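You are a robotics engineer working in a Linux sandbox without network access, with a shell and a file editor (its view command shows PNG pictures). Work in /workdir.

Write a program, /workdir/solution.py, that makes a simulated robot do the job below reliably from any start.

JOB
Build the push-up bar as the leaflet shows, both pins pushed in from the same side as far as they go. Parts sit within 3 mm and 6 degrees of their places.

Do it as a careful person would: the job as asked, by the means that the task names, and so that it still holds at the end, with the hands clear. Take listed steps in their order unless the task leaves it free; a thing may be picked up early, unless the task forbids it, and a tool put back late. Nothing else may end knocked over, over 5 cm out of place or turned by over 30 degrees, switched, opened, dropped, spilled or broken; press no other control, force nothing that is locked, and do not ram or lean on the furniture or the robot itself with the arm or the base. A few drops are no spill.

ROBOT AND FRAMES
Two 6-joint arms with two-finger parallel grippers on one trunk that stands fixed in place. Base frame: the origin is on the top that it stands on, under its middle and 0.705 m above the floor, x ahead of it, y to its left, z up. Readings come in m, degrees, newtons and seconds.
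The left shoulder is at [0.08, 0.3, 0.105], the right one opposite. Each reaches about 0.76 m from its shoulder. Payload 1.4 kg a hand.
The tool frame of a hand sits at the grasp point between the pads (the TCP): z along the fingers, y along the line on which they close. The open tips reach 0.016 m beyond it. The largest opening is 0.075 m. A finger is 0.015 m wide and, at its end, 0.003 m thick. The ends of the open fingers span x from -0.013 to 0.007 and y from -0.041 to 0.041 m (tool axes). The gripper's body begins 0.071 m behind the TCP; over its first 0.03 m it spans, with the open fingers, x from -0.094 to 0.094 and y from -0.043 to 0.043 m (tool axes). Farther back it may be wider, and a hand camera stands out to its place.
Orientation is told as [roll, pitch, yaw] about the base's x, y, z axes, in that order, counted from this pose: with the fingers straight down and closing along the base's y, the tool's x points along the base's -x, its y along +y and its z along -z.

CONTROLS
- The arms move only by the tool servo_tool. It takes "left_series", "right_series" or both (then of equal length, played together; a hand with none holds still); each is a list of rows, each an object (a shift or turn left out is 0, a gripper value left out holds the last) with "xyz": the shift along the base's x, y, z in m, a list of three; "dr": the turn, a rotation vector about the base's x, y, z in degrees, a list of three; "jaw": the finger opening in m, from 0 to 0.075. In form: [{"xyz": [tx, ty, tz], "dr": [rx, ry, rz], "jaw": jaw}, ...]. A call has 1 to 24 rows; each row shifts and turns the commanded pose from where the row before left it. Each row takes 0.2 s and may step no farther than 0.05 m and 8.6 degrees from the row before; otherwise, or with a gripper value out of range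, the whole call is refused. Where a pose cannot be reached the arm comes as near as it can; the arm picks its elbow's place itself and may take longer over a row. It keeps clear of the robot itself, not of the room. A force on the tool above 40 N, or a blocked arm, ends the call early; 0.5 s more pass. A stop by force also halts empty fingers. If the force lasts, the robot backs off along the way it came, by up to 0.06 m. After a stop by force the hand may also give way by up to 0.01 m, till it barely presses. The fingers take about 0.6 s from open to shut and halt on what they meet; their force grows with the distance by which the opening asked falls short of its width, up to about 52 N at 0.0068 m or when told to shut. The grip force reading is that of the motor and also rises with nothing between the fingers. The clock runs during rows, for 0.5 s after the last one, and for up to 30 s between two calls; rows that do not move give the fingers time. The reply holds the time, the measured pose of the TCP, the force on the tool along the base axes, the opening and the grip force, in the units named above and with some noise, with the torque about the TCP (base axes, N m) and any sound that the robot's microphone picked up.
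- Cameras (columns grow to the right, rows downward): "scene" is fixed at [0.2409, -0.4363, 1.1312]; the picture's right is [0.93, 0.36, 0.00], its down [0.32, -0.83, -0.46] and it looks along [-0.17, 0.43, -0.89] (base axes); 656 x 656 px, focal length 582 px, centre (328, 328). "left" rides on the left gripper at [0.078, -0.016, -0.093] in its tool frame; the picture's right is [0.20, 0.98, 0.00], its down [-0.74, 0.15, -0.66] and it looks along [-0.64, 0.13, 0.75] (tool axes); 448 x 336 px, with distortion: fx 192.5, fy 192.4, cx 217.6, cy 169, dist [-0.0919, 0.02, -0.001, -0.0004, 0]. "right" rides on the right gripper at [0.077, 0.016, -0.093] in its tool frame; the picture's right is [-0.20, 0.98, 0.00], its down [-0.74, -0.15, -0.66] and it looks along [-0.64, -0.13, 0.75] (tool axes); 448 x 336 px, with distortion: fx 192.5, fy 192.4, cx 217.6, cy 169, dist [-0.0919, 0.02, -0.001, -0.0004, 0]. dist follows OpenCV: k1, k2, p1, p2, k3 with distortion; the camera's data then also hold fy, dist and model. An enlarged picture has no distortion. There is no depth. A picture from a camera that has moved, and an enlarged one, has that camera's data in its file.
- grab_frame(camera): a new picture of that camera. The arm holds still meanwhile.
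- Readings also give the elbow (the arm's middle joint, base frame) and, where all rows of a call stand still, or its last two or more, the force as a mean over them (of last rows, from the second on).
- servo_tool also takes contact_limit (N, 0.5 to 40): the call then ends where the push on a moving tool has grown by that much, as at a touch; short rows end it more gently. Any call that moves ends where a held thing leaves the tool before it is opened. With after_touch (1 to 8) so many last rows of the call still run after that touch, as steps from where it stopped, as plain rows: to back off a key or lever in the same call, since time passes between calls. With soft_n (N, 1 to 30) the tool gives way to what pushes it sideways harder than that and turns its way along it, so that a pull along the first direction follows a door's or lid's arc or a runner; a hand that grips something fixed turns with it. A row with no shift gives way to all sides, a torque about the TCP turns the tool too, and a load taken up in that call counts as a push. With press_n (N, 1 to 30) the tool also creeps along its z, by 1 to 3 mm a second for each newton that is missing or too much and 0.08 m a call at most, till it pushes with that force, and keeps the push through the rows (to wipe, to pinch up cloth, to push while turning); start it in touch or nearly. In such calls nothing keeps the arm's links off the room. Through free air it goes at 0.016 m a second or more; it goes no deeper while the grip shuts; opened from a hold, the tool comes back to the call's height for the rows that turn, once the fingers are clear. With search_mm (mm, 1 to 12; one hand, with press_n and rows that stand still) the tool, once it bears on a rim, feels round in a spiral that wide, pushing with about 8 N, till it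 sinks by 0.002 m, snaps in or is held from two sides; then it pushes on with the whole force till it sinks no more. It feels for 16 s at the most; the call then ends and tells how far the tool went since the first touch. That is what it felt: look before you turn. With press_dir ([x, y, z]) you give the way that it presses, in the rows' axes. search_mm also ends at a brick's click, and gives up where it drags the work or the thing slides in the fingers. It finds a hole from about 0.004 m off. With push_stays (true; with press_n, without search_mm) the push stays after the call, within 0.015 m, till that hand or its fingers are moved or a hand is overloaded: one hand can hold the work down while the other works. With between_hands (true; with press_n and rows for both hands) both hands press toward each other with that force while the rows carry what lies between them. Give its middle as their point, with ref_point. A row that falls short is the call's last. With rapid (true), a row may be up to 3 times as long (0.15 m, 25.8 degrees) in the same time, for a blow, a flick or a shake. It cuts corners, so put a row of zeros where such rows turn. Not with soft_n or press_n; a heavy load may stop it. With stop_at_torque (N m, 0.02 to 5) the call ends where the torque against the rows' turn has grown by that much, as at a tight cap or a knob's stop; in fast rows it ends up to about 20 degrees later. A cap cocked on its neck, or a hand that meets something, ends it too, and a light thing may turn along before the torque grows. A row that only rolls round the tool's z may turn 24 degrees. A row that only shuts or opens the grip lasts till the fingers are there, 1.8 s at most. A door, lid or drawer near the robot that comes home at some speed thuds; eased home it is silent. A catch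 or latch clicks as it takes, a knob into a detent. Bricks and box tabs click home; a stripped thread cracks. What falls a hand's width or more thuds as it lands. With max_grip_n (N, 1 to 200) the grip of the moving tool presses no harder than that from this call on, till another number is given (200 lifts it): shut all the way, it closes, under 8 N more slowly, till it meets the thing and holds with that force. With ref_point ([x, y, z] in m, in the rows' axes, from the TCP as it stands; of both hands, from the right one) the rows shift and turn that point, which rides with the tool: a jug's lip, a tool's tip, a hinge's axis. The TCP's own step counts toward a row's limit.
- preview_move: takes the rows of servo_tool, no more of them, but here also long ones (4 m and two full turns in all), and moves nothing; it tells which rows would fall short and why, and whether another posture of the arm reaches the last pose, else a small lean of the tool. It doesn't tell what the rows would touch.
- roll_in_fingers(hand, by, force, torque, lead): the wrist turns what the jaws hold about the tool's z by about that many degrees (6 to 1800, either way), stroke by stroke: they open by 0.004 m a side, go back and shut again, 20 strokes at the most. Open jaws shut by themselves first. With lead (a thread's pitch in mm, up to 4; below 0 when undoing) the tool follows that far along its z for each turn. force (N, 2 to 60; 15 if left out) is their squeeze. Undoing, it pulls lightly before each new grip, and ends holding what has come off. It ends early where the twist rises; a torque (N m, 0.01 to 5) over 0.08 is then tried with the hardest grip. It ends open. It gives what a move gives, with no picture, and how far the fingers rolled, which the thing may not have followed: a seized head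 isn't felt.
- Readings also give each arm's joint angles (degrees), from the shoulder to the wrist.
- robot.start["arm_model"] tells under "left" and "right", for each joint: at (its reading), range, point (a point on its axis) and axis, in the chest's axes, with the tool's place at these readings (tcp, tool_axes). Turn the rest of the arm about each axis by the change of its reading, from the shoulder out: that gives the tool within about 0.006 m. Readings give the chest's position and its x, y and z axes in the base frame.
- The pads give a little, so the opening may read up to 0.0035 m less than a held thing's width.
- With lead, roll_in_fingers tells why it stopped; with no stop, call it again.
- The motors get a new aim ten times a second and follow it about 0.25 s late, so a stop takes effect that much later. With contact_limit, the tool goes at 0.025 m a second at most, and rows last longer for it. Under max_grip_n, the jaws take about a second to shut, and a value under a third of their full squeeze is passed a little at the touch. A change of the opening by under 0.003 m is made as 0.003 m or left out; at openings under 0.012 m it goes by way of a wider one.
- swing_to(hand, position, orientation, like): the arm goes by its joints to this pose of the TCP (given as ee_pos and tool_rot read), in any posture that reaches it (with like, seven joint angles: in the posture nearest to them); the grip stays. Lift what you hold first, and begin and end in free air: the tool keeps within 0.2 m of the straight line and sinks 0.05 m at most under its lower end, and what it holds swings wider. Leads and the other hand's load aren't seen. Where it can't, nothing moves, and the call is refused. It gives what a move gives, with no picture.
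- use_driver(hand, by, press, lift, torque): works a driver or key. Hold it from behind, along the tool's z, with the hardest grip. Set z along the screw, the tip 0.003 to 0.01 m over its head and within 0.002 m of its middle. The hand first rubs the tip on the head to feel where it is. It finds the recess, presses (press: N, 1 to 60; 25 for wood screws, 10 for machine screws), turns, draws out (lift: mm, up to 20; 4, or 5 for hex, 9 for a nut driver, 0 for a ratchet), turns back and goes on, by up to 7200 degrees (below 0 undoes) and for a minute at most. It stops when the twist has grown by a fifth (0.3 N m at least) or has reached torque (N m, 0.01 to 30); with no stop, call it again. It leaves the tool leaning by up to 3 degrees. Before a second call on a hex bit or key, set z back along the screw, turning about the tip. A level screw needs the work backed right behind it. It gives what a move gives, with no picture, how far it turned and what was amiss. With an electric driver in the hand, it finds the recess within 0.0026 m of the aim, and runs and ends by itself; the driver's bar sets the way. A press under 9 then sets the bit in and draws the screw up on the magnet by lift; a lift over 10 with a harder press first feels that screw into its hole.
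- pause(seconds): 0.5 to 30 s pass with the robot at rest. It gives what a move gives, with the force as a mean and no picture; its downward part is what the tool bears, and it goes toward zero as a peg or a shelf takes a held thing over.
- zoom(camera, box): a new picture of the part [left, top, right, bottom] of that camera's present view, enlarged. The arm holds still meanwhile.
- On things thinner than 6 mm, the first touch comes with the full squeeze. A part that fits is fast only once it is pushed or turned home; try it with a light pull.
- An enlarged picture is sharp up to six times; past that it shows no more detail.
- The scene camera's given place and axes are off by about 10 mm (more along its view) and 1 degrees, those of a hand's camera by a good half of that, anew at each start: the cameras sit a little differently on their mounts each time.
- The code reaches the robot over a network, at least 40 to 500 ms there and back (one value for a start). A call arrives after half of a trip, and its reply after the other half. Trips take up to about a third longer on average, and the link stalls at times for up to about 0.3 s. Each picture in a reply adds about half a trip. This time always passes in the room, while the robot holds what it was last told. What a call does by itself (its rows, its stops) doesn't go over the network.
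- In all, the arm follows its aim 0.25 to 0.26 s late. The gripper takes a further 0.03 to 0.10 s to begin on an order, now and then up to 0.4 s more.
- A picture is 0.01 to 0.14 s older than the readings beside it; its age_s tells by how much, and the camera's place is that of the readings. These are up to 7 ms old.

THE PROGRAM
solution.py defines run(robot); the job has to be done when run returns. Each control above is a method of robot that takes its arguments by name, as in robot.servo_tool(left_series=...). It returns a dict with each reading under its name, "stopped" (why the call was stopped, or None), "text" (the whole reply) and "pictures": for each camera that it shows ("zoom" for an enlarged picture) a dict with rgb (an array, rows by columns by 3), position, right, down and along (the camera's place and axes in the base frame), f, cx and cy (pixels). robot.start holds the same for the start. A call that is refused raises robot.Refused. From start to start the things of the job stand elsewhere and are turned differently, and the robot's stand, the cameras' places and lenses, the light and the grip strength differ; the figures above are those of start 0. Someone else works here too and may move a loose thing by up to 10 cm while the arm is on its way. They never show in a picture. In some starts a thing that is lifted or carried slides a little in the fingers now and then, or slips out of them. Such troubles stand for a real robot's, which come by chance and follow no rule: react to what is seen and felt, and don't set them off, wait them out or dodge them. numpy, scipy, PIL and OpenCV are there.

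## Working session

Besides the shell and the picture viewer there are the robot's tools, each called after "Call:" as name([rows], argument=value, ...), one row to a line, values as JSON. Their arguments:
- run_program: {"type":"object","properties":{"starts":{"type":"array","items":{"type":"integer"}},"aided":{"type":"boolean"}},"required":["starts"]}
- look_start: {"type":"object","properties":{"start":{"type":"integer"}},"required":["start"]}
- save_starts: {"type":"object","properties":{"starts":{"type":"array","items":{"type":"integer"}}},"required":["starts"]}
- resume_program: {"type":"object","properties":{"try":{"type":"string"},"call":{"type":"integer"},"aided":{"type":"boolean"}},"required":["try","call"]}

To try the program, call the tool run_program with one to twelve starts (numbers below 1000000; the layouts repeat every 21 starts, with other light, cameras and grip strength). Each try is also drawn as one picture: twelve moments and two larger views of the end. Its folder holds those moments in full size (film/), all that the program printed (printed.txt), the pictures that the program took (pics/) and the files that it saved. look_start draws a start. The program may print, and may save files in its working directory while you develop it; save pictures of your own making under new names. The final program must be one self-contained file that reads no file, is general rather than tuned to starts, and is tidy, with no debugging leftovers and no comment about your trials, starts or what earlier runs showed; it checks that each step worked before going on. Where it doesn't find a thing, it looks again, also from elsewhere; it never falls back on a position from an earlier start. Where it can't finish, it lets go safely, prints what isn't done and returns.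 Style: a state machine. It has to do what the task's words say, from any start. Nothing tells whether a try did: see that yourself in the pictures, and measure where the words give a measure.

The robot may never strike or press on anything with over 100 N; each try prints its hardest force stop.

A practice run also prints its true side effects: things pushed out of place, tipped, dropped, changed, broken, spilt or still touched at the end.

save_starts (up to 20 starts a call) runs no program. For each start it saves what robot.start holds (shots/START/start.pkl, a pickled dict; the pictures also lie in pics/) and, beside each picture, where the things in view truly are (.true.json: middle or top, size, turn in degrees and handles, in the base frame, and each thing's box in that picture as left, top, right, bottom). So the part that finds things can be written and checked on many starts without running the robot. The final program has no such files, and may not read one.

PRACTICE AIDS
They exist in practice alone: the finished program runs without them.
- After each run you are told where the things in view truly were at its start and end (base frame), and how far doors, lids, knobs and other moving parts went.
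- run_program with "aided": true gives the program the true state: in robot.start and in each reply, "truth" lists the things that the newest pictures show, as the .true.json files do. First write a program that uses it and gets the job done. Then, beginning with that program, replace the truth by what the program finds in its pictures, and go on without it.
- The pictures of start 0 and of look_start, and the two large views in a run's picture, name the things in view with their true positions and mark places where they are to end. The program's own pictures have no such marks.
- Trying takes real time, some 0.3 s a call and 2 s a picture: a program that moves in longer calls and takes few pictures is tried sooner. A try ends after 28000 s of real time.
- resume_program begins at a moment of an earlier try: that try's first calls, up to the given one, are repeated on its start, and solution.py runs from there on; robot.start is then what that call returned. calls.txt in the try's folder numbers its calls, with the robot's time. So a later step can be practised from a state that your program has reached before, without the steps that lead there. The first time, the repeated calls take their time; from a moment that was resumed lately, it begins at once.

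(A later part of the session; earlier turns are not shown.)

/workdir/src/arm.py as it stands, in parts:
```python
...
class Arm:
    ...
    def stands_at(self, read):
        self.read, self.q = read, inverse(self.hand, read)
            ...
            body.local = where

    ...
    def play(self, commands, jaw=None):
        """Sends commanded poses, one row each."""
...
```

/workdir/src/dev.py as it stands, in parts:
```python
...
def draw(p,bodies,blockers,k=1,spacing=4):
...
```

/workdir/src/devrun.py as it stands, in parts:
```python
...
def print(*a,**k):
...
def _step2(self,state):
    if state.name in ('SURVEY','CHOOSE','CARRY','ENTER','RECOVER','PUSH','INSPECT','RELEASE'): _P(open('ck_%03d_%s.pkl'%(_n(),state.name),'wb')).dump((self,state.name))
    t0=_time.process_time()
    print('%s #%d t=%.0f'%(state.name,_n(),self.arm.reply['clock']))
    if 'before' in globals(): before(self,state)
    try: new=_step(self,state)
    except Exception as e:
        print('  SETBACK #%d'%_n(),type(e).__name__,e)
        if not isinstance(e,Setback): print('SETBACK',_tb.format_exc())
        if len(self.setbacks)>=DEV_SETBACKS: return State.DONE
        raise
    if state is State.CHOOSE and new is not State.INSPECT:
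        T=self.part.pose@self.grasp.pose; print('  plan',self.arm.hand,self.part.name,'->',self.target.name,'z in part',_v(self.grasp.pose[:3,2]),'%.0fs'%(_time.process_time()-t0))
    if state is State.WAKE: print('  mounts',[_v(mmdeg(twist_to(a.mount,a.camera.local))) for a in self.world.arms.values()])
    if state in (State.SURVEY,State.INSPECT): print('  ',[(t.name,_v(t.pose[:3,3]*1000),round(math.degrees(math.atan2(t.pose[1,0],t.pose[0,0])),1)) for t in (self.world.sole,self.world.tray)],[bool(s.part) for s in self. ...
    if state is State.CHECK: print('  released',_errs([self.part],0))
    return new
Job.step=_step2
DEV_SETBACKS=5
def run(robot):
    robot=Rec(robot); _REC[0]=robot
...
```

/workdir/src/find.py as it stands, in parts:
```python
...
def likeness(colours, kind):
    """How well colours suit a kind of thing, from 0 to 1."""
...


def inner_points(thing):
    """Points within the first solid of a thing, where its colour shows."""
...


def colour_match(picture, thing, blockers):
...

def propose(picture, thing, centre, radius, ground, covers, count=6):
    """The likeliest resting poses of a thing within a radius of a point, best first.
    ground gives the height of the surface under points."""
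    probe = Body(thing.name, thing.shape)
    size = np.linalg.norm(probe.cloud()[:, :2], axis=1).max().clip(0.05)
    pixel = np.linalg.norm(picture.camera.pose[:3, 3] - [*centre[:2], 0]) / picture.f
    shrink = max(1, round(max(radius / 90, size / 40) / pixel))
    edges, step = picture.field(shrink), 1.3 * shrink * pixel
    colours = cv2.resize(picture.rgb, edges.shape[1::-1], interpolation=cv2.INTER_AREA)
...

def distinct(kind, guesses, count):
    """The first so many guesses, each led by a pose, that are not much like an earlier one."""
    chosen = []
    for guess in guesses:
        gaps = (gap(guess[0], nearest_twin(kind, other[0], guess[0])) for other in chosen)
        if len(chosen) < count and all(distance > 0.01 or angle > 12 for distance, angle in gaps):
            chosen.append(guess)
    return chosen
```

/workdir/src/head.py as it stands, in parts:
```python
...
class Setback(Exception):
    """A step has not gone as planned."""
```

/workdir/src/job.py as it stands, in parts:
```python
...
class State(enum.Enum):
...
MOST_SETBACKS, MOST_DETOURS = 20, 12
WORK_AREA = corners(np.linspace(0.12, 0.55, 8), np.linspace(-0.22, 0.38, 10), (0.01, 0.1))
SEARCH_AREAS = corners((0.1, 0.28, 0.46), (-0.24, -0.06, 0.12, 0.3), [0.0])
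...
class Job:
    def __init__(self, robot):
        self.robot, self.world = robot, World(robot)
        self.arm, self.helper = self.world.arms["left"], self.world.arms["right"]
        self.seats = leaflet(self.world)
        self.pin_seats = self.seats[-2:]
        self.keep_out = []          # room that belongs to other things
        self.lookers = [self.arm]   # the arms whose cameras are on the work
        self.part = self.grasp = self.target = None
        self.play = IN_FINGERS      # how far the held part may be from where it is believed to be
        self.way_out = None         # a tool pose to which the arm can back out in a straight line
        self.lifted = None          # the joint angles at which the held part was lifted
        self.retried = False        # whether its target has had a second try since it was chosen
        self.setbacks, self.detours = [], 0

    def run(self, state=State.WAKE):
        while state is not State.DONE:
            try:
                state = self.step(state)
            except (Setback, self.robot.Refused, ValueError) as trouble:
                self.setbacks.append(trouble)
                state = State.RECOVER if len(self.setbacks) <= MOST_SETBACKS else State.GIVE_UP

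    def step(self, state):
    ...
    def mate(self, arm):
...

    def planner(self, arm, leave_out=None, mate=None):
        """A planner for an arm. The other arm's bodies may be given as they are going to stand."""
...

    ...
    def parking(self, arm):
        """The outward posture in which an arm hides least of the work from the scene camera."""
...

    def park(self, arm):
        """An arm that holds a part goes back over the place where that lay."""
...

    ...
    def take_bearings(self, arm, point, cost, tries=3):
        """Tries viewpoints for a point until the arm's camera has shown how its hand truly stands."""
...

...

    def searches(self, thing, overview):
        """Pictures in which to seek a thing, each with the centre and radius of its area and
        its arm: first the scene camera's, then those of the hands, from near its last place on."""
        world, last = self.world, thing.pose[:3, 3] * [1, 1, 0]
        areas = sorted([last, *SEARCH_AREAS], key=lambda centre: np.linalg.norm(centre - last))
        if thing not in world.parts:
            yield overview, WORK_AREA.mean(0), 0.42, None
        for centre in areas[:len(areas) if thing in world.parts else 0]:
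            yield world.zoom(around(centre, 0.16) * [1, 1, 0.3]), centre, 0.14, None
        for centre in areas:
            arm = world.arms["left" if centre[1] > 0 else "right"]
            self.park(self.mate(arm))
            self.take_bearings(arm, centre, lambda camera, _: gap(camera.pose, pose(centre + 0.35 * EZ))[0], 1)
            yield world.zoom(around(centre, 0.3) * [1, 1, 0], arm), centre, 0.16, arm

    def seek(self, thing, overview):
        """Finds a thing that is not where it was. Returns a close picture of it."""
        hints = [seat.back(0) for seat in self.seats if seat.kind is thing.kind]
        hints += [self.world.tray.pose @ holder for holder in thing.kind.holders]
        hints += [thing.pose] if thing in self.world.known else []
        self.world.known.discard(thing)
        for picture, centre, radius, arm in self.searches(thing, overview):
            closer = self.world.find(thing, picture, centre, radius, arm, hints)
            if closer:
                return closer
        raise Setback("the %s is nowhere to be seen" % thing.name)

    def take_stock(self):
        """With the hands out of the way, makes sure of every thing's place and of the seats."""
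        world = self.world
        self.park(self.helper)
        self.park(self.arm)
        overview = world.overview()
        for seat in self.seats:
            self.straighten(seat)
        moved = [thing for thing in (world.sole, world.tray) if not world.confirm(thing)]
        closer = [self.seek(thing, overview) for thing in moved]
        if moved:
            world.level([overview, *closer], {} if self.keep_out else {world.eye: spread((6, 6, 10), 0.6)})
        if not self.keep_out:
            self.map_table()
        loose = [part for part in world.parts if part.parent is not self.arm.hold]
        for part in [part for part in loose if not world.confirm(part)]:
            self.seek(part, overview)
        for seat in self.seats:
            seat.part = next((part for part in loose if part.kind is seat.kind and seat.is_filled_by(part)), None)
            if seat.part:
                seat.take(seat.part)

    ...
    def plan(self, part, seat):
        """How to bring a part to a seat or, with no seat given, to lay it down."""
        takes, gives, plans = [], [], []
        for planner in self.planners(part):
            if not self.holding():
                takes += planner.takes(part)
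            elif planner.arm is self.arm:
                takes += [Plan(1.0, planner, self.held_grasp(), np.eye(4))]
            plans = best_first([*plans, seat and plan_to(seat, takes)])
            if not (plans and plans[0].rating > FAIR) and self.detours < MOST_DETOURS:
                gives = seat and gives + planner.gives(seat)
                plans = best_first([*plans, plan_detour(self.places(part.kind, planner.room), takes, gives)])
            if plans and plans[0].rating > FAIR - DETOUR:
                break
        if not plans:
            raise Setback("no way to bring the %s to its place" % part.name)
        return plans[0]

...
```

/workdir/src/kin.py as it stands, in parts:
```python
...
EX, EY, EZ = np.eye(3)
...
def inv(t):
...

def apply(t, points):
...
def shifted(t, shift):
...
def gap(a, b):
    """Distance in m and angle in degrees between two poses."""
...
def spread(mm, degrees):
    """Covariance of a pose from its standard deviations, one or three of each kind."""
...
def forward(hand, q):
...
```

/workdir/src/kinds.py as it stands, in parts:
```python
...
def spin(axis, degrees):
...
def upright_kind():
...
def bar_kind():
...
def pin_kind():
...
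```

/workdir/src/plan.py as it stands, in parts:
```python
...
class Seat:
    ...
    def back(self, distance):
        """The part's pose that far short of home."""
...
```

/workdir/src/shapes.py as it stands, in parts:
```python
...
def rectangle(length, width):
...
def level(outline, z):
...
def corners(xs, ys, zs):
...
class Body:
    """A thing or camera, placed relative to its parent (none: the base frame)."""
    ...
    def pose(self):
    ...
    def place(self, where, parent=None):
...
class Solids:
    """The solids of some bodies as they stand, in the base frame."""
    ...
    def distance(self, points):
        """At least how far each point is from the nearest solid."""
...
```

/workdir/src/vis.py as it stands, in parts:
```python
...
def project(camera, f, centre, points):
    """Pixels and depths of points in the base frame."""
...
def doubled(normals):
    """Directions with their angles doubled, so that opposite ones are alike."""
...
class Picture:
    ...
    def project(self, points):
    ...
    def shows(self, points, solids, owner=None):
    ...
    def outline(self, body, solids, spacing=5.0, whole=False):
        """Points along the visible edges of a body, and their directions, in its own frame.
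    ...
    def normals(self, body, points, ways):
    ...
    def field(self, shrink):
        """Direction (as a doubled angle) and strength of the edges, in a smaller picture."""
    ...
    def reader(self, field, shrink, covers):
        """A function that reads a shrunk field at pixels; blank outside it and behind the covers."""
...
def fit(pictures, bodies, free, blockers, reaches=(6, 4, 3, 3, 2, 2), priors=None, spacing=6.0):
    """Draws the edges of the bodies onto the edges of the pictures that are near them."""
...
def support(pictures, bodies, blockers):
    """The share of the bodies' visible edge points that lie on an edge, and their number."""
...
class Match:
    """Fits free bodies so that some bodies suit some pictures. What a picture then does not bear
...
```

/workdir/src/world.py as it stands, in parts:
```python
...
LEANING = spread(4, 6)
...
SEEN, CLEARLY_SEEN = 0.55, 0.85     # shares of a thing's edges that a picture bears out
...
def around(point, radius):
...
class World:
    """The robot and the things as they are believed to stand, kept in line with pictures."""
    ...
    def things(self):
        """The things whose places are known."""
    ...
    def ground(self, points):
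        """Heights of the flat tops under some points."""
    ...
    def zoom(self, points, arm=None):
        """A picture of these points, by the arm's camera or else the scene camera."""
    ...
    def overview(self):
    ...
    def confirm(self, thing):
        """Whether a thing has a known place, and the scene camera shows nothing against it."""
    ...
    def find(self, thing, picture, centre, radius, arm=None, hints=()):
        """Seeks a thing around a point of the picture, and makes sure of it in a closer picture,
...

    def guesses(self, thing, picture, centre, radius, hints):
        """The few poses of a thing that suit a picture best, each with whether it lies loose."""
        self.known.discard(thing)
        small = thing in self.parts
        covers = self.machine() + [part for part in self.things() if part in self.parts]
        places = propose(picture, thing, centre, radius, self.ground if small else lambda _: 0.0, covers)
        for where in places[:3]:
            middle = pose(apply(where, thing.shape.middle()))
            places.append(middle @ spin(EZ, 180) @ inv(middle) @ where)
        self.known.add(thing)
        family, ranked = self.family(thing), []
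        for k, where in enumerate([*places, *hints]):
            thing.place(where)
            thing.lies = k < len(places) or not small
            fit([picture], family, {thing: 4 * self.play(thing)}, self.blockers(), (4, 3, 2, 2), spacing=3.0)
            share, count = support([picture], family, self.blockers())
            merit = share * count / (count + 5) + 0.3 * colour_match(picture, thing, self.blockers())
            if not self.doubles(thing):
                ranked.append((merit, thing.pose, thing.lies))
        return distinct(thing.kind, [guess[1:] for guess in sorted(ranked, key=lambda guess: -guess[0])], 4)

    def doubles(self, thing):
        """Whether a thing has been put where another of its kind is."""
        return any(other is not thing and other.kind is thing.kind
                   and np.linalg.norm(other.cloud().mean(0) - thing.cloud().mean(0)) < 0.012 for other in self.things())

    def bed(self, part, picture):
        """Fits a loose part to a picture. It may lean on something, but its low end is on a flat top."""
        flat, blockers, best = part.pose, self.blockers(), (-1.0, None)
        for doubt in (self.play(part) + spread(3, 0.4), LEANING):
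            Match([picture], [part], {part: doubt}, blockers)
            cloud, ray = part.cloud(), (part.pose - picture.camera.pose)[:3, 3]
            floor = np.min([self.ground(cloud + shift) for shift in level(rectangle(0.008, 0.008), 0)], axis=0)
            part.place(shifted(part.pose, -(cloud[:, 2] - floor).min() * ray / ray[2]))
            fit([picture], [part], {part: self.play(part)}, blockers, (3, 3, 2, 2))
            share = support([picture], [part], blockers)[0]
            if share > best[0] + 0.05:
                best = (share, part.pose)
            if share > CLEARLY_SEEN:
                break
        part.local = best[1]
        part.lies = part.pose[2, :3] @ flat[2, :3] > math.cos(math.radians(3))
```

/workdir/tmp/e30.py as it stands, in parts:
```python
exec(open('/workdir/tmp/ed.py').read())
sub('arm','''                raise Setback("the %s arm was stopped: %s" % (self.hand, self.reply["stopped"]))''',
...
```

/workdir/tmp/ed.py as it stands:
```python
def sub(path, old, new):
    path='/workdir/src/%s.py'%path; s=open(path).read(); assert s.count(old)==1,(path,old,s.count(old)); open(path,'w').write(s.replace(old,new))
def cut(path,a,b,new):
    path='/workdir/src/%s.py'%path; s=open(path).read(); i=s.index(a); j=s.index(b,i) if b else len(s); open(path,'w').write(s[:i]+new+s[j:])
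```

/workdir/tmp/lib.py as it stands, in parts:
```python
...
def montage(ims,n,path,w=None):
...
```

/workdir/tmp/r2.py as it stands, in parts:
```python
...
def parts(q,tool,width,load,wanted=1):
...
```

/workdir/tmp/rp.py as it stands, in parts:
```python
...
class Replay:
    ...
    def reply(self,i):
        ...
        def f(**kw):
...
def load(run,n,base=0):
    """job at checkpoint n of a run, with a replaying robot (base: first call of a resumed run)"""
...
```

View /workdir/tmp/g.jpg

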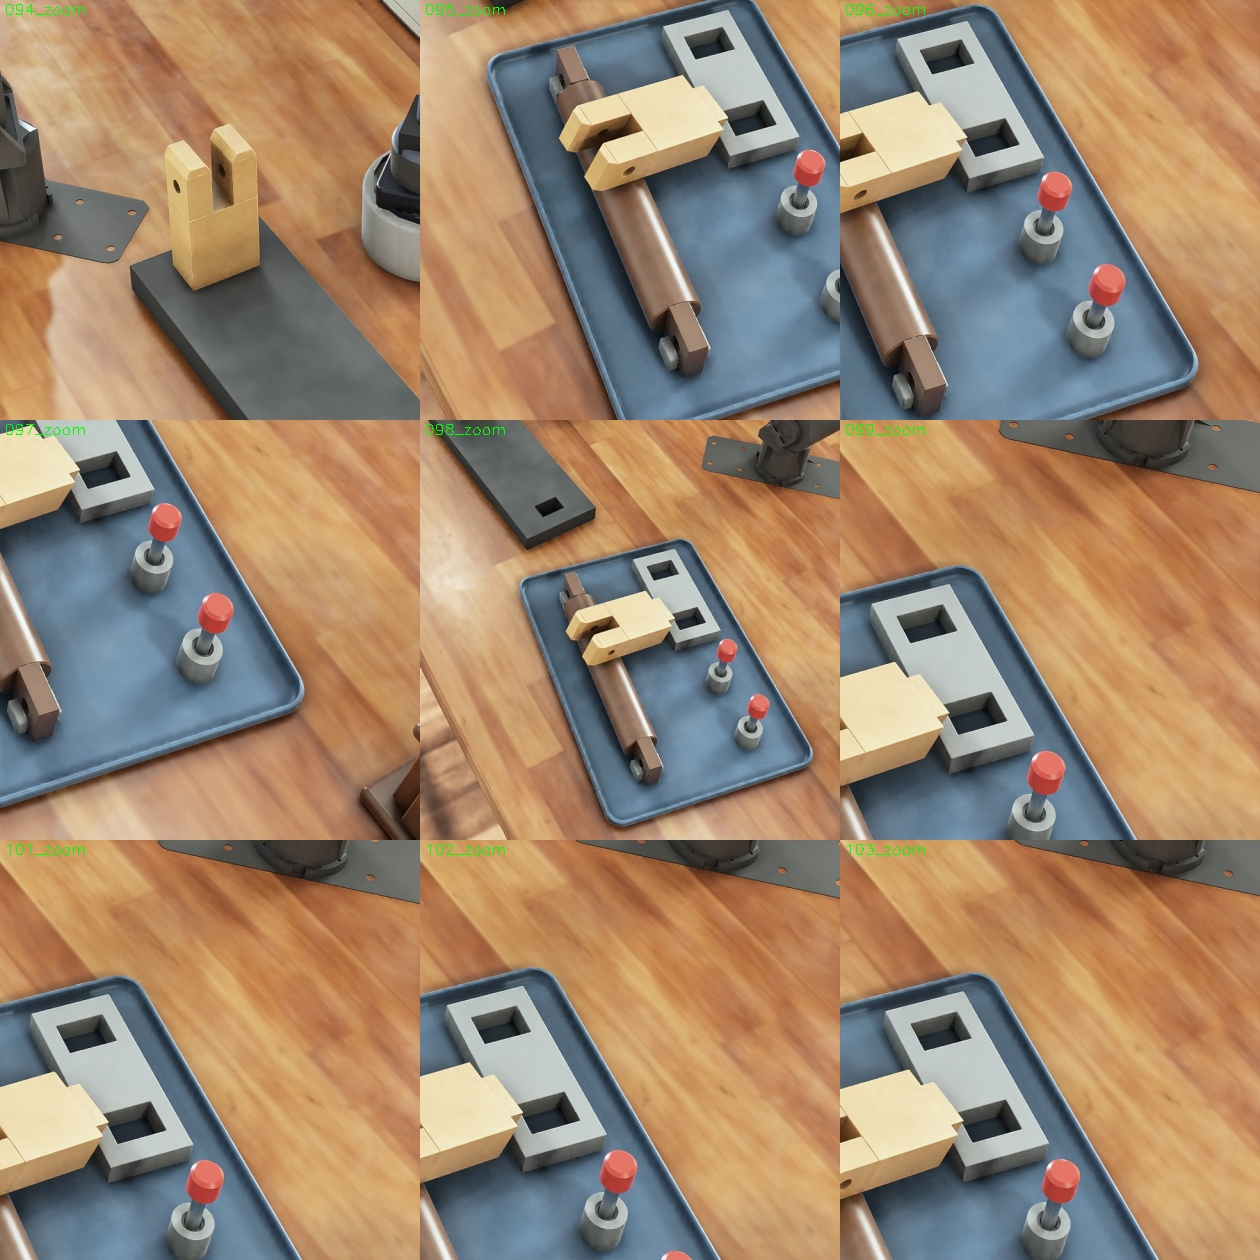

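```bash
cd /workdir && cat > tmp/e31.py <<'EOF'
exec(open('/workdir/tmp/ed.py').read())
sub('head','''    """A step has not gone as planned."""
''','''    """A step has not gone as planned. The less another try can mend it, the more it weighs."""

    def __init__(self, text, weight=1):
        super().__init__(text)
        self.weight = weight
''')
# ---- finder
cut('find','def propose(','def distinct(','''def fresh_places(picture, earlier, thing, covers, count=3):
    """Points near the table where a picture shows a thing's colour and an earlier one did not."""
    now, then = (cv2.GaussianBlur(np.log(each.rgb + np.float32(12)), (0, 0), 1.0) for each in (picture, earlier))
    change = np.abs(now - then - np.median(now - then, axis=(0, 1))).max(-1)
    fresh = np.clip(change / 0.12 - 0.7, 0, 1) * likeness(picture.rgb, thing.kind) ** 0.5
    marks = np.arange(-0.5, 0.8, 0.003)
    spots, size = corners(marks, marks, [0.025]), np.ptp(thing.shape.hulls[0], axis=0).max()
    score = picture.reader(fresh[..., None], 1, covers)(picture.project(spots)[0]).reshape(len(marks), -1)
    score, places = cv2.GaussianBlur(score, (0, 0), size / 0.008).ravel(), []
    while len(places) < count and score.max() > 0.03:
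        places.append(spots[score.argmax()])
        score[np.linalg.norm(spots - places[-1], axis=1) < size + 0.02] = 0
    return places


def propose(picture, thing, restings, centre, radius, ground, covers, count=6):
    """The likeliest poses of a thing with its middle within a radius of a point, best first.
    ground gives the height of the surface under points."""
    probe, middle = Body(thing.name, thing.shape), thing.shape.middle()
    size = np.linalg.norm(probe.cloud()[:, :2], axis=1).max().clip(0.05)
    pixel = np.linalg.norm(picture.camera.pose[:3, 3] - [*centre[:2], 0]) / picture.f
    shrink = max(1, round(max(radius / 90, size / 40) / pixel))
    edges, step = picture.field(shrink), 1.3 * shrink * pixel
    colours = cv2.resize(picture.rgb, edges.shape[1::-1], interpolation=cv2.INTER_AREA)
    read = picture.reader(np.dstack([edges, likeness(colours, thing.kind)]), shrink, covers)
    marks = np.arange(-radius, radius, step)
    spots = corners(marks, marks, [0])
    spots = spots[np.hypot(*spots[:, :2].T) < radius] + [*centre[:2], 0]
    spots[:, 2] = ground(spots)

    def votes(at, points):
        return read(picture.project(at[:, None] + points)[0])

    patch = corners(*[np.linspace(-size / 3, size / 3, 4)] * 2, [0.015])
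    spots = spots[votes(spots, patch)[..., 2].max(1) > 0.25]
    found, inside = [], inner_points(thing)
    yaws = np.arange(0, 360, math.degrees(1.5 * step / size)) if len(spots) else []
    for resting, yaw in itertools.product(restings, yaws):
        lying = spin(EZ, yaw) @ resting
        lying = shifted(lying, -apply(lying, middle) * [1, 1, 0])
        probe.local = shifted(lying, spots.mean(0))
        points, ways = picture.outline(probe, Solids([probe]), size / pixel / 6, whole=True)
        direction = doubled(picture.normals(probe, points, ways)[1])
        score = np.einsum("spc,pc->s", votes(spots, apply(lying, points))[..., :2], direction) / len(points)
        best = np.argsort(-score)[:len(spots) // 30 + 5]
        score = score[best] + 0.4 * votes(spots[best], apply(lying, inside))[..., 2].mean(1)
        found.append((score.max(), shifted(lying, spots[best[score.argmax()]])))
    ranked = [(where,) for _, where in sorted(found, key=lambda item: -item[0])]
    return [where for where, in distinct(thing.kind, ranked, count)]


def leanings(kind):
    """A kind's resting poses, and those with one of its ends propped up."""
    hull, poses = np.vstack(kind.shape.hulls), list(kind.restings)
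    for resting in kind.restings[:2]:
        axis = np.eye(3)[np.ptp(apply(resting, hull), axis=0)[:2].argmin()]
        for tilted in (spin(axis, degrees) @ resting for degrees in (-20, 20)):
            poses.append(shifted(tilted, -apply(tilted, hull)[:, 2].min() * EZ))
    return poses


''')
cut('world','    def guesses(self','    def doubles(','''    def guesses(self, thing, picture, centre, radius, hints):
        """The few poses of a thing that suit a picture best, each with whether it lies loose."""
        self.known.discard(thing)
        small = thing in self.parts
        covers = self.machine() + [other for other in self.things() if other.kind is thing.kind]
        places = propose(picture, thing, leanings(thing.kind) if radius < 0.1 else thing.kind.restings,
                         centre, radius, self.ground if small else lambda _: 0.0, covers)
        for where in places[:3]:
            middle = pose(apply(where, thing.shape.middle()))
            places.append(middle @ spin(EZ, 180) @ inv(middle) @ where)
        self.known.add(thing)
        family, ranked = self.family(thing), []
        for k, where in enumerate([*places, *hints]):
            thing.place(where)
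            thing.lies = k < len(places) or not small
            doubt = 4 * self.play(thing)
            if thing.lies and small:
                self.rest(thing, picture.camera)
                doubt += spread(0, 3)
            fit([picture], family, {thing: doubt}, self.blockers(), (4, 3, 2, 2), spacing=3.0)
            share, count = support([picture], family, self.blockers())
            merit = share * count / (count + 5) + 0.3 * colour_match(picture, thing, self.blockers())
            if not self.doubles(thing):
                ranked.append((merit, thing.pose, thing.lies))
        return distinct(thing.kind, [guess[1:] for guess in sorted(ranked, key=lambda guess: -guess[0])], 4)

''')
cut('world','    def bed(self',None,'''    def rest(self, part, camera):
        """Slides a loose part along a camera's line of sight until it lies on what is under it."""
        cloud, ray, edges = part.cloud(), (part.pose - camera.pose)[:3, 3], part.shape.edges
        skin = apply(part.pose, np.linspace(edges[:, :3], edges[:, 3:6], 3, endpoint=False).reshape(-1, 3))
        floor = np.min([self.ground(cloud + shift) for shift in level(rectangle(0.008, 0.008), 0)], axis=0)
        others, lift = Solids([self.stand, *set(self.things()) - {part}]), (floor - cloud[:, 2]).max()
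        sunk = 0.0025
        while others.distance(skin + lift * ray / ray[2]).min() < -sunk:
            lift, sunk = lift + 0.001, 0.0005
        part.place(shifted(part.pose, lift * ray / ray[2]))

    def bed(self, part, picture):
        """Fits a loose part to a picture. It may lie flat or lean on something."""
        blockers, best = self.blockers(), (-1.0, None)
        for doubt in (self.play(part) + spread(3, 0.4), LEANING):
            Match([picture], [part], {part: doubt}, blockers)
            for _ in range(2):
                self.rest(part, picture.camera)
                fit([picture], [part], {part: self.play(part) + spread(0, 1)}, blockers, (3, 2))
            share = support([picture], [part], blockers)[0]
            if share > best[0] + 0.05:
                best = (share, part.pose)
            if share > CLEARLY_SEEN:
                break
        part.local = best[1]
        ups = [(resting @ twin)[2, :3] for resting in part.kind.restings for twin in part.kind.twins]
        part.lies = (ups @ part.pose[2, :3]).max() > math.cos(math.radians(3))
''')
# ---- job
cut('job','    def searches(self','    def take_stock(','''    def searches(self, thing, overview):
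        """Pictures in which to seek a thing, each with the centre and radius of its area and its
        arm: first the scene camera's, where that shows something new, then those of the hands."""
        world, last = self.world, thing.pose[:3, 3] * [1, 1, 0]
        leads = fresh_places(overview, self.at_first, thing, world.blockers()) if thing in world.parts else []
        for centre in leads:
            yield world.zoom(around(centre, 0.13) * [1, 1, 0.3]), centre, 0.07, None
        if thing in world.parts:
            yield world.zoom(around(last, 0.16) * [1, 1, 0.3]), last, 0.14, None
        else:
            yield overview, WORK_AREA.mean(0), 0.42, None
        machine = Solids(world.blockers())
        hidden = [centre for centre in SEARCH_AREAS
                  if not overview.shows(around(centre, 0.04) * [1, 1, 0] + 0.03 * EZ, machine).all()]
        for centre in [*leads[:1], last, *sorted(hidden, key=lambda centre: np.linalg.norm(centre - last))][:6]:
            arm = world.arms["left" if centre[1] > 0 else "right"]
            self.park(self.mate(arm))
            self.take_bearings(arm, centre, lambda camera, _: gap(camera.pose, pose(centre + 0.35 * EZ))[0], 1)
            yield world.zoom(around(centre, 0.3) * [1, 1, 0], arm), centre, 0.15, arm

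    def seek(self, thing, overview):
        """Finds a thing that is not where it was. Returns a close picture of it."""
        world = self.world
        hints = [seat.back(0) for seat in self.seats if seat.kind is thing.kind]
        hints += [world.tray.pose @ holder for holder in thing.kind.holders]
        hints += [thing.pose] if thing in world.known else []
        world.known.discard(thing)
        for picture, centre, radius, arm in self.searches(thing, overview):
            closer = world.find(thing, picture, centre, radius, arm, hints)
            if arm:
                self.park(arm)
            if closer and (arm is None or world.confirm(thing)):
                return closer
            world.known.discard(thing)
        raise Setback("the %s is nowhere to be seen" % thing.name, 11)

''')
sub('job','''        overview = world.overview()
''','''        overview = world.overview()
        self.at_first = self.at_first or overview
''')
sub('job','''        self.keep_out = []          # room''','''        self.at_first = None        # the scene camera's picture before anything was touched
        self.keep_out = []          # room''')
sub('job','''                self.setbacks.append(trouble)
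                state = State.RECOVER if len(self.setbacks) <= MOST_SETBACKS else State.GIVE_UP''',
'''                self.setbacks.append(trouble)
                weight = sum(getattr(setback, "weight", 1) for setback in self.setbacks)
                state = State.RECOVER if weight <= MOST_SETBACKS else State.GIVE_UP''')
sub('job','''raise Setback("no way to bring the %s to its place" % part.name)''','''raise Setback("no way to bring the %s to its place" % part.name, 7)''')
# ---- dev guard
sub('devrun','''    if 'before' in globals(): before(self,state)
''','''    if 'before' in globals(): before(self,state)
    if _time.time()-_T0>DEV_MINUTES*60 or max(a.reply['clock'] for a in self.world.arms.values())>DEV_CLOCK: print('SETBACK dev time guard'); return State.DONE
''')
sub('devrun','DEV_SETBACKS=5\n','DEV_SETBACKS=6; DEV_MINUTES=40; DEV_CLOCK=900; _T0=_time.time()\n')
EOF
python tmp/e31.py && ls runs/019_start9/pics | grep scene | tr '\n' ' '; ls runs/020_start9/pics | grep scene.png | tr '\n' ' '; ls runs/018_start8/pics | grep scene.png | tr '\n' ' '; ls runs/018_start18/pics | grep scene.png | tr '\n' ' '; ls runs/020_start9/*.pkl runs/018_start8/*SURVEY* runs/018_start18/*SURVEY* | head -40 | tr '\n' ' '; grep -l "slipped\|dropped" runs/0*/dev.txt runs/0*/printed.txt
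```

```text
000_scene.json 000_scene.png 011_scene.json 011_scene.png 012_scene.json 012_scene.png 354_scene.json 354_scene.png 051_scene.png 085_scene.png 105_scene.png 134_scene.png 155_scene.png 176_scene.png 197_scene.png 218_scene.png 239_scene.png 260_scene.png 000_scene.png 011_scene.png 012_scene.png 040_scene.png 065_scene.png 343_scene.png 000_scene.png 011_scene.png 012_scene.png 143_scene.png 165_scene.png 173_scene.png 181_scene.png 189_scene.png runs/018_start18/ck_009_SURVEY.pkl runs/018_start18/ck_117_SURVEY.pkl runs/018_start18/ck_140_SURVEY.pkl runs/018_start18/ck_148_SURVEY.pkl runs/018_start18/ck_156_SURVEY.pkl runs/018_start18/ck_164_SURVEY.pkl runs/018_start8/ck_009_SURVEY.pkl runs/018_start8/ck_029_SURVEY.pkl runs/018_start8/ck_047_SURVEY.pkl runs/020_start9/ck_034_CARRY.pkl runs/020_start9/ck_037_RECOVER.pkl runs/020_start9/ck_038_SURVEY.pkl runs/020_start9/ck_049_CHOOSE.pkl runs/020_start9/ck_062_CARRY.pkl runs/020_start9/ck_065_RECOVER.pkl runs/020_start9/ck_066_SURVEY.pkl runs/020_start9/ck_078_CHOOSE.pkl runs/020_start9/ck_082_RECOVER.pkl runs/020_start9/ck_083_SURVEY.pkl runs/020_start9/ck_095_CHOOSE.pkl runs/020_start9/ck_107_RECOVER.pkl runs/020_start9/ck_109_SURVEY.pkl runs/020_start9/ck_119_CHOOSE.pkl runs/020_start9/ck_127_RECOVER.pkl runs/020_start9/ck_129_SURVEY.pkl runs/020_start9/ck_139_CHOOSE.pkl runs/020_start9/ck_147_RECOVER.pkl runs/020_start9/ck_149_SURVEY.pkl runs/020_start9/ck_159_CHOOSE.pkl runs/020_start9/ck_167_RECOVER.pkl runs/020_start9/ck_169_SURVEY.pkl runs/020_start9/ck_179_CHOOSE.pkl runs/020_start9/ck_187_RECOVER.pkl runs/020_start9/ck_189_SURVEY.pkl runs/020_start9/ck_199_CHOOSE.pkl runs/020_start9/ck_207_RECOVER.pkl runs/020_start9/ck_209_SURVEY.pkl runs/020_start9/ck_219_CHOOSE.pkl runs/020_start9/ck_227_RECOVER.pkl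 runs/020_start9/ck_229_SURVEY.pkl runs/020_start9/dev.txt
runs/022_start9/dev.txt
runs/020_start9/printed.txt
runs/022_start9/printed.txt
```

```bash
cd /workdir && cat > tmp/d2.py <<'EOF'
exec(open('/workdir/tmp/rp.py').read())
def pic(f,cam):
    d=json.load(open(f[:-4]+'.json')); d['rgb']=cv2.imread(f)[:,:,::-1].copy(); return Picture(d,cam)
def ck(f):
    class U(pickle.Unpickler):
        def persistent_load(self,i): return None
    return U(open(f,'rb')).load()[0]
CASES=[('022_start9',73,91,160,'019_start9',(398,159,47)),('020_start9',38,51,63,'019_start9',None),('020_start9',66,85,98,'019_start9',None),('020_start9',83,105,118,'019_start9',None),
       ('018_start8',29,40,52,'018_start8',None),('018_start8',47,65,77,'018_start8',None),('018_start18',117,143,160,'018_start18',None)]
ims=[]
for ci in map(int,sys.argv[1:]):
    run,n,ov,last,first,tr=CASES[ci]
    j=ck('runs/%s/ck_%03d_SURVEY.pkl'%(run,n)); w=j.world
    for k,nk in zip([w.parts[i].kind for i in (0,2,3)],(upright_kind(),bar_kind(),pin_kind())): k.holders=nk.holders
    for a in w.arms.values(): a.stands_at(forward(a.hand,j.parking(a)))
    j.at_first=pic('runs/%s/pics/012_scene.png'%first,w.eye); over=pic('runs/%s/pics/%03d_scene.png'%(run,ov),w.eye)
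    pool=[pic(f,w.eye) for k in range(ov,last) for f in glob.glob('runs/%s/pics/%03d_zoom.png'%(run,k)) if json.load(open(f[:-4]+'.json'))['position'][2]>.6]
    def zoom(points,arm=None):
        assert arm is None
        def sc(p):
            px=p.project(points)[0]; return (((px>0)&(px<p.size)).all(1).mean().round(1),p.f)
        return max(pool,key=sc)
    w.zoom=zoom
    t=j.part; t0=time.time()
    leads=fresh_places(over,j.at_first,t,[b for b in w.blockers() if b is not t]); print(run,n,t.name,'leads',[(l*1000).round() for l in leads],'%.1fs'%(time.time()-t0))
    _g=World.guesses
    def g(self,*a):
        t1=time.time(); o=_g(self,*a); print('   guesses %.0fs'%(time.time()-t1),[((apply(p,t.shape.middle())*1000).round().tolist(),l) for p,l in o]); return o
    w.guesses=lambda *a:g(w,*a)
    j.park=lambda a:1/0
    try:
        c=j.seek(t,over); print('  ->',(apply(t.pose,t.shape.middle())*1000).round(1),t.pose[:3,2],t.lies,support([c],[t],w.blockers()),tr,'%.0fs'%(time.time()-t0))
        ims.append(draw(c,w.things(),w.blockers()))
    except ZeroDivisionError: print('  NOT FOUND by the scene camera','%.0fs'%(time.time()-t0))
    if ci==0:
        t1=time.time(); 
        try:
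            for a in w.arms.values(): a.failures=[]
            p=j.plan(t,j.seats[1]); print(p.rating,p.planner.arm.hand,p.target.name,p.grasp.pose[:3,2],p.grasp.width,time.time()-t1)
        except Setback as e: print(e)
if ims: montage(ims,3,'tmp/g%s.jpg'%sys.argv[1],500)
EOF
(timeout 500 python tmp/d2.py 0 1 2 > tmp/a.txt 2>&1 & timeout 500 python tmp/d2.py 3 4 5 6 > tmp/b.txt 2>&1; wait; cat tmp/a.txt tmp/b.txt)
```

```text
022_start9 73 upright leads [array([220., 178.,  25.]), array([271., 241.,  25.]), array([250., 103.,  25.])] 0.3s
   guesses 21s [([199.0, 147.0, 33.0], True), ([182.0, 132.0, 29.0], True), ([171.0, 158.0, 34.0], True), ([169.0, 184.0, 34.0], True)]
   guesses 17s [([285.0, 259.0, 25.0], True), ([284.0, 264.0, 25.0], True), ([294.0, 261.0, 38.0], True), ([284.0, 258.0, 24.0], True)]
   guesses 17s [([300.0, 79.0, 42.0], True), ([310.0, 89.0, 39.0], True), ([310.0, 94.0, 38.0], True), ([294.0, 83.0, 41.0], True)]
   guesses 29s [([282.0, 257.0, 25.0], True), ([279.0, 258.0, 25.0], True), ([286.0, 255.0, 19.0], True), ([287.0, 265.0, 24.0], True)]
  NOT FOUND by the scene camera 127s
0.7778485025123361 left second upright [ 0.    0.45 -0.89] 0.03 0.12988972663879395
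020_start9 38 upright leads [array([304., -20.,  25.]), array([220., 178.,  25.]), array([373.,  22.,  25.])] 0.2s
   guesses 20s [([270.0, 9.0, 39.0], True), ([268.0, 16.0, 47.0], True), ([278.0, 4.0, 39.0], True), ([273.0, 18.0, 52.0], True)]
  -> [270.2   9.   39.1] [ 0.83 -0.56  0.  ] True (np.float64(0.914519631200059), 352) None 21s
020_start9 66 upright leads [array([199., 163.,  25.]), array([220.,  85.,  25.]), array([220., 241.,  25.])] 0.1s
   guesses 18s [([190.0, 167.0, 16.0], True), ([202.0, 166.0, 29.0], True), ([200.0, 167.0, 27.0], True), ([206.0, 168.0, 34.0], True)]
  -> [198.9 167.   21.8] [-0.13 -0.99  0.  ] False (np.float64(0.8822122992477661), 321) None 19s
020_start9 83 upright leads [array([145., 259.,  25.]), array([181., 187.,  25.]), array([100., 190.,  25.])] 0.3s
   guesses 18s [([149.0, 251.0, 15.0], True), ([168.0, 247.0, 33.0], True), ([167.0, 255.0, 35.0], True), ([151.0, 235.0, 15.0], True)]
  -> [149.4 251.   14.8] [ 0.1 -1.   0. ] True (np.float64(0.9211756681118898), 334) None 19s
018_start8 29 upright leads [array([313., 292.,  25.]), array([ 49., 640.,  25.]), array([310., 211.,  25.])] 0.2s
   guesses 83s [([327.0, 262.0, 44.0], True), ([329.0, 260.0, 58.0], True), ([327.0, 265.0, 42.0], True), ([327.0, 261.0, 45.0], True)]
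  -> [327.8 266.   38.9] [-0.35  0.9  -0.26] False (np.float64(0.8811109844300992), 307) None 84s
018_start8 47 upright leads [array([304., 277.,  25.]), array([268., 349.,  25.]), array([307., 196.,  25.])] 0.1s
   guesses 92s [([307.0, 273.0, 28.0], True), ([306.0, 274.0, 33.0], True), ([311.0, 265.0, 48.0], True), ([323.0, 248.0, 35.0], True)]
  -> [308.  271.8  25.7] [-0.56  0.81 -0.17] False (np.float64(0.8851533019126763), 233) None 94s
018_start18 117 pin leads [array([304., 241.,  25.]), array([358., 286.,  25.]), array([148., 799.,  25.])] 0.2s
   guesses 0s [([427.0, 265.0, 40.0], False), ([244.0, -5.0, 102.0], False), ([63.0, -111.0, 103.0], False)]
  -> [426.9 266.   40.8] [ 0.04 -0.05  1.  ] False (np.float64(0.9747678358986426), 61) None 1s
```

```bash
cd /workdir && cat > tmp/d3.py <<'EOF'
exec(open('/workdir/tmp/d2.py').read().split("ims=[]")[0])
ims=[]
for ci in (0,1,4,6):
    run,n,ov,last,first,tr=CASES[ci]
    j=ck('runs/%s/ck_%03d_SURVEY.pkl'%(run,n)); w=j.world
    a=pic('runs/%s/pics/012_scene.png'%first,w.eye); b=pic('runs/%s/pics/%03d_scene.png'%(run,ov),w.eye)
    now, then = (cv2.GaussianBlur(np.log(each.rgb + np.float32(12)), (0, 0), 1.0) for each in (b, a))
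    d=now - then - np.median(now - then, axis=(0, 1))
    ims+=[a.rgb[:,:,::-1],b.rgb[:,:,::-1],np.clip(128+d[:,:,::-1]*400,0,255).astype(np.uint8),np.dstack([(255*likeness(b.rgb,j.part.kind)).astype(np.uint8)]*3)]
montage(ims,4,'tmp/g.jpg',380)
EOF
python tmp/d3.py
```

```text
(no output)
```

View /workdir/tmp/g.jpg

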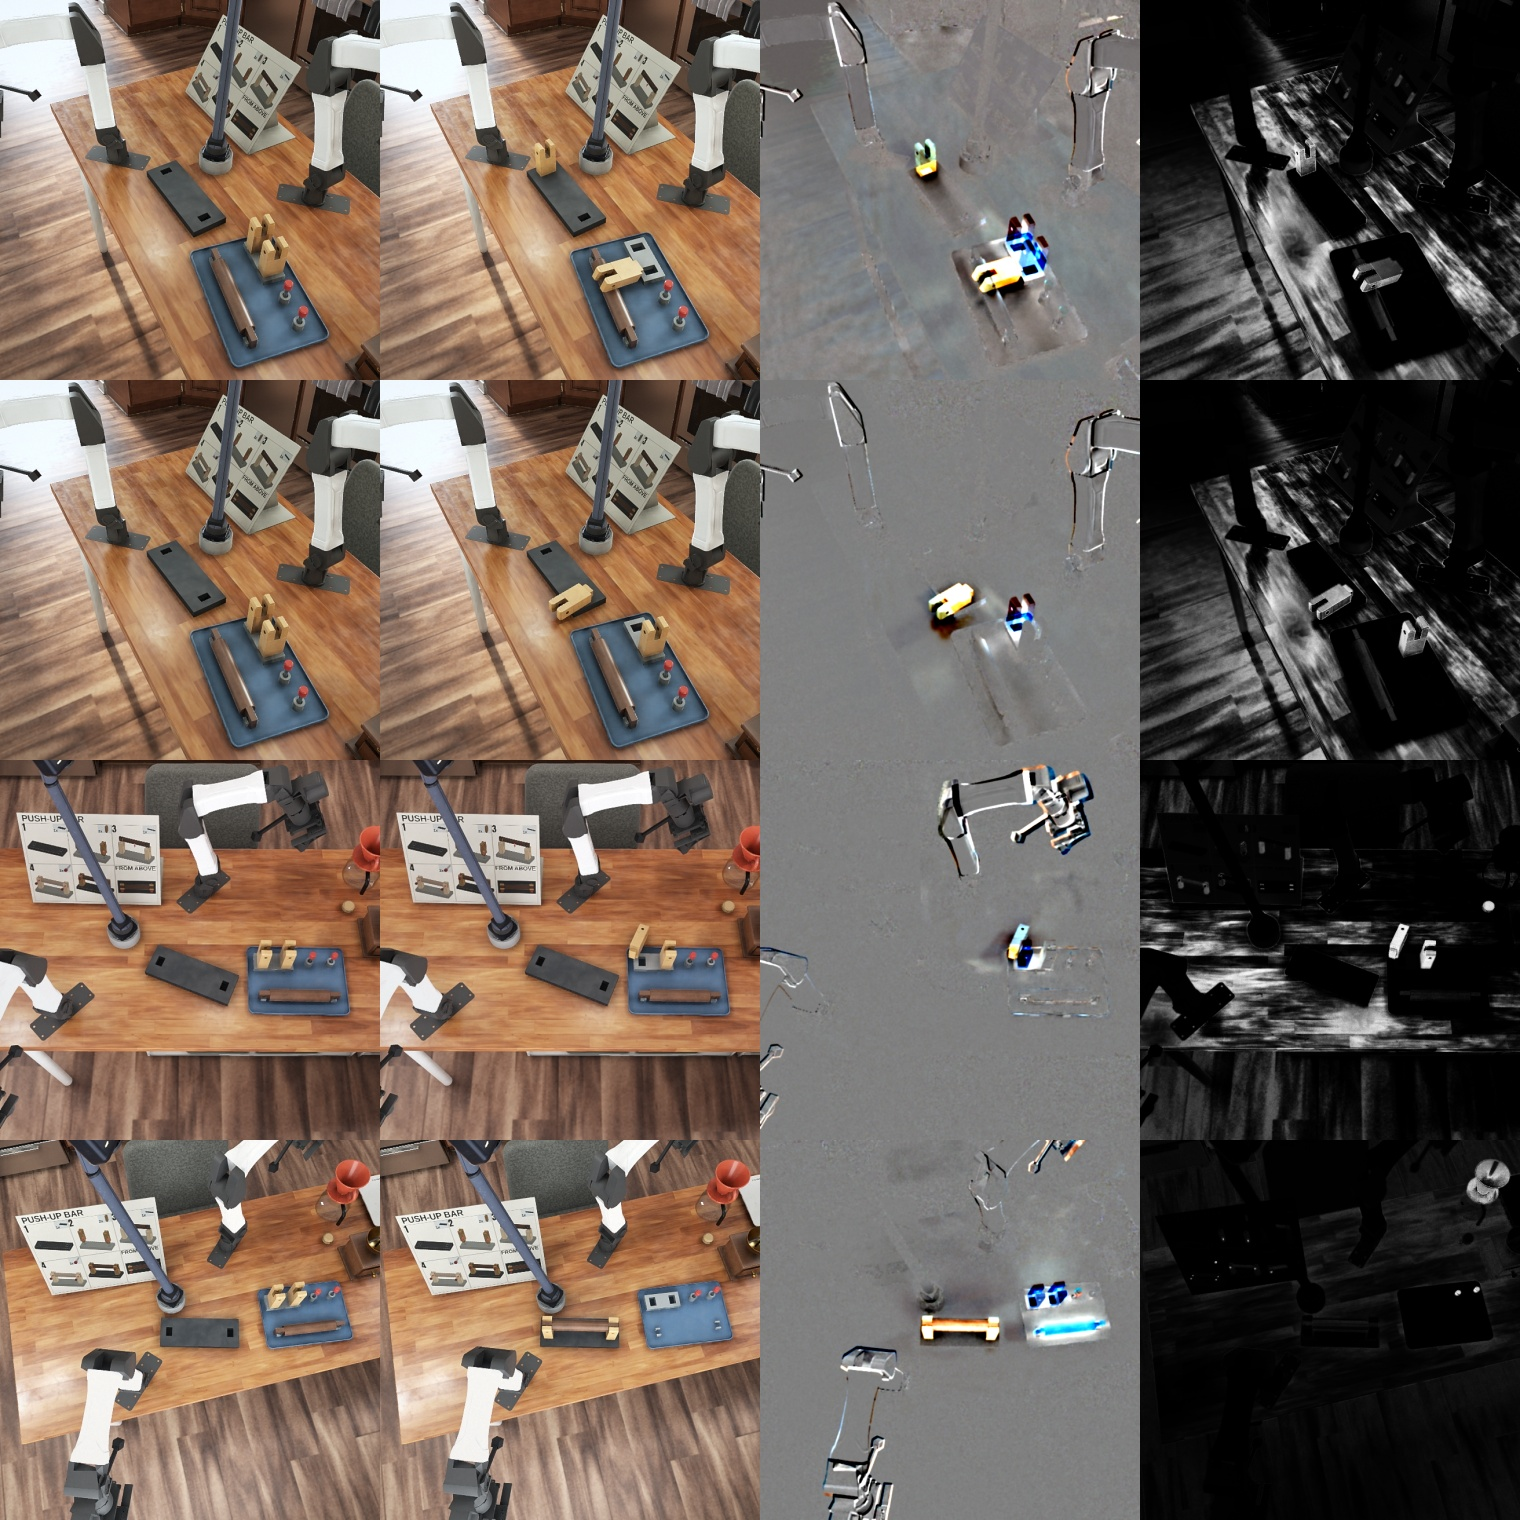

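```bash
cd /workdir && cat > tmp/e32.py <<'EOF'
exec(open('/workdir/tmp/ed.py').read())
sub('find','''    fresh = np.clip(change / 0.12 - 0.7, 0, 1) * likeness(picture.rgb, thing.kind) ** 0.5
''','''    like, liked = (likeness(each.rgb, thing.kind) ** 0.5 for each in (picture, earlier))
    fresh = np.clip(change / 0.12 - 0.7, 0, 1) * (like - 0.5 * liked).clip(0)
''')
sub('find','size / 40) / pixel','size / 32) / pixel')
sub('world','''        covers = self.machine() + [other for other in self.things() if other.kind is thing.kind]
        places = propose(picture, thing, leanings(thing.kind) if radius < 0.1 else thing.kind.restings,
                         centre, radius, self.ground if small else lambda _: 0.0, covers)
''','''        places = propose(picture, thing, leanings(thing.kind) if radius < 0.1 else thing.kind.restings,
                         centre, radius, self.ground if small else lambda _: 0.0, self.covers(thing))
''')
sub('world','''    def doubles(self''','''    def covers(self, thing):
        """The bodies whose pictures are not to be taken for a thing's."""
        return self.machine() + [other for other in self.things() if other.kind is thing.kind and other is not thing]

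    def doubles(self''')
sub('job','thing, world.blockers()) if thing','thing, world.covers(thing)) if thing')
EOF
python tmp/e32.py; sed -i 's/\[b for b in w.blockers() if b is not t\]/w.covers(t)/' tmp/d2.py
(timeout 500 python tmp/d2.py 0 1 2 3 > tmp/a.txt 2>&1 & timeout 500 python -m cProfile -o tmp/prof tmp/d2.py 4 5 6 > tmp/b.txt 2>&1; wait; cat tmp/a.txt tmp/b.txt; python -c "
import pstats; pstats.Stats('tmp/prof').sort_stats('cumtime').print_stats(18)" | tail -24 | cut -c1-130)
```

```text
022_start9 73 upright leads [array([382., 166.,  25.]), array([412.,  91.,  25.]), array([229., 187.,  25.])] 0.2s
   guesses 14s [([398.0, 159.0, 48.0], True), ([401.0, 161.0, 53.0], True), ([400.0, 164.0, 55.0], True), ([410.0, 165.0, 68.0], True)]
  -> [397.5 159.5  47.1] [ 0.7  -0.65  0.29] False (np.float64(0.8943762150169251), 312) (398, 159, 47) 15s
no way to bring the upright to its place
020_start9 38 upright leads [array([241.,  13.,  25.]), array([316., -17.,  25.]), array([232., 190.,  25.])] 0.1s
   guesses 16s [([270.0, 9.0, 39.0], True), ([268.0, 17.0, 48.0], True), ([280.0, 3.0, 40.0], True), ([280.0, 13.0, 52.0], True)]
  -> [270.2   9.   39.1] [ 0.83 -0.56  0.  ] True (np.float64(0.9142801802065531), 352) None 16s
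020_start9 66 upright leads [array([196., 157.,  25.]), array([217., 235.,  25.]), array([217.,  79.,  25.])] 0.1s
   guesses 18s [([191.0, 167.0, 16.0], True), ([202.0, 167.0, 29.0], True), ([199.0, 166.0, 25.0], True), ([199.0, 166.0, 25.0], True)]
  -> [198.9 167.   21.8] [-0.13 -0.99  0.  ] False (np.float64(0.8820315022741556), 321) None 18s
020_start9 83 upright leads [array([145., 259.,  25.]), array([148., 178.,  25.]), array([229., 193.,  25.])] 0.2s
   guesses 14s [([149.0, 251.0, 15.0], True), ([168.0, 247.0, 33.0], True), ([167.0, 255.0, 35.0], True), ([151.0, 235.0, 15.0], True)]
  -> [149.4 251.   14.8] [ 0.1 -1.   0. ] True (np.float64(0.9211756681118898), 334) None 14s
018_start8 29 upright leads [array([313., 292.,  25.]), array([349., 220.,  25.]), array([ 49., 643.,  25.])] 0.2s
   guesses 10s [([327.0, 262.0, 44.0], True), ([327.0, 261.0, 45.0], True), ([327.0, 267.0, 41.0], True), ([323.0, 270.0, 37.0], True)]
  -> [327.8 266.   38.9] [-0.35  0.9  -0.26] False (np.float64(0.8811109844300992), 307) None 12s
018_start8 47 upright leads [array([310., 271.,  25.]), array([256., 331.,  25.]), array([346., 199.,  25.])] 0.3s
   guesses 12s [([307.0, 273.0, 28.0], True), ([306.0, 274.0, 33.0], True), ([313.0, 264.0, 37.0], True), ([310.0, 265.0, 48.0], True)]
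  -> [308.  271.8  25.7] [-0.56  0.81 -0.17] False (np.float64(0.8815827422476282), 233) None 14s
018_start18 117 pin leads [array([154., -14.,  25.]), array([190.,   7.,  25.]), array([ 64., -68.,  25.])] 0.2s
   guesses 0s [([61.0, -113.0, 103.0], False), ([244.0, -6.0, 102.0], False), ([426.0, 268.0, 41.0], False)]
  -> [427.  266.1  40.9] [ 0.03 -0.06  1.  ] False (np.float64(0.9641227285867773), 61) None 4s
   Ordered by: cumulative time
   List reduced from 2440 to 18 due to restriction <18>

   ncalls  tottime  percall  cumtime  percall filename:lineno(function)
    384/1    0.035    0.000   31.221   31.221 {built-in method builtins.exec}
        1    0.005    0.005   31.221   31.221 tmp/d2.py:1(<module>)
        3    0.000    0.000   28.707    9.569 <string>:1874(seek)
        3    0.000    0.000   28.024    9.341 <string>:1299(find)
        3    0.000    0.000   22.604    7.535 tmp/d2.py:29(<lambda>)
        3    0.000    0.000   22.604    7.535 tmp/d2.py:27(g)
        3    0.002    0.001   22.604    7.535 <string>:1322(guesses)
        3    0.163    0.054   21.434    7.145 <string>:894(propose)
     2947    3.361    0.001   18.092    0.006 <string>:909(votes)
    10276    0.012    0.000   10.101    0.001 <string>:578(project)
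    10276    6.028    0.001   10.089    0.001 <string>:556(project)
     3153    4.946    0.002    7.571    0.002 <string>:668(read)
        7    0.001    0.000    5.139    0.734 <string>:813(__init__)
       20    0.003    0.000    4.816    0.241 <string>:839(search)
    65471    4.590    0.000    4.619    0.000 <string>:64(apply)
       20    0.640    0.032    4.035    0.202 <string>:686(explore)
```

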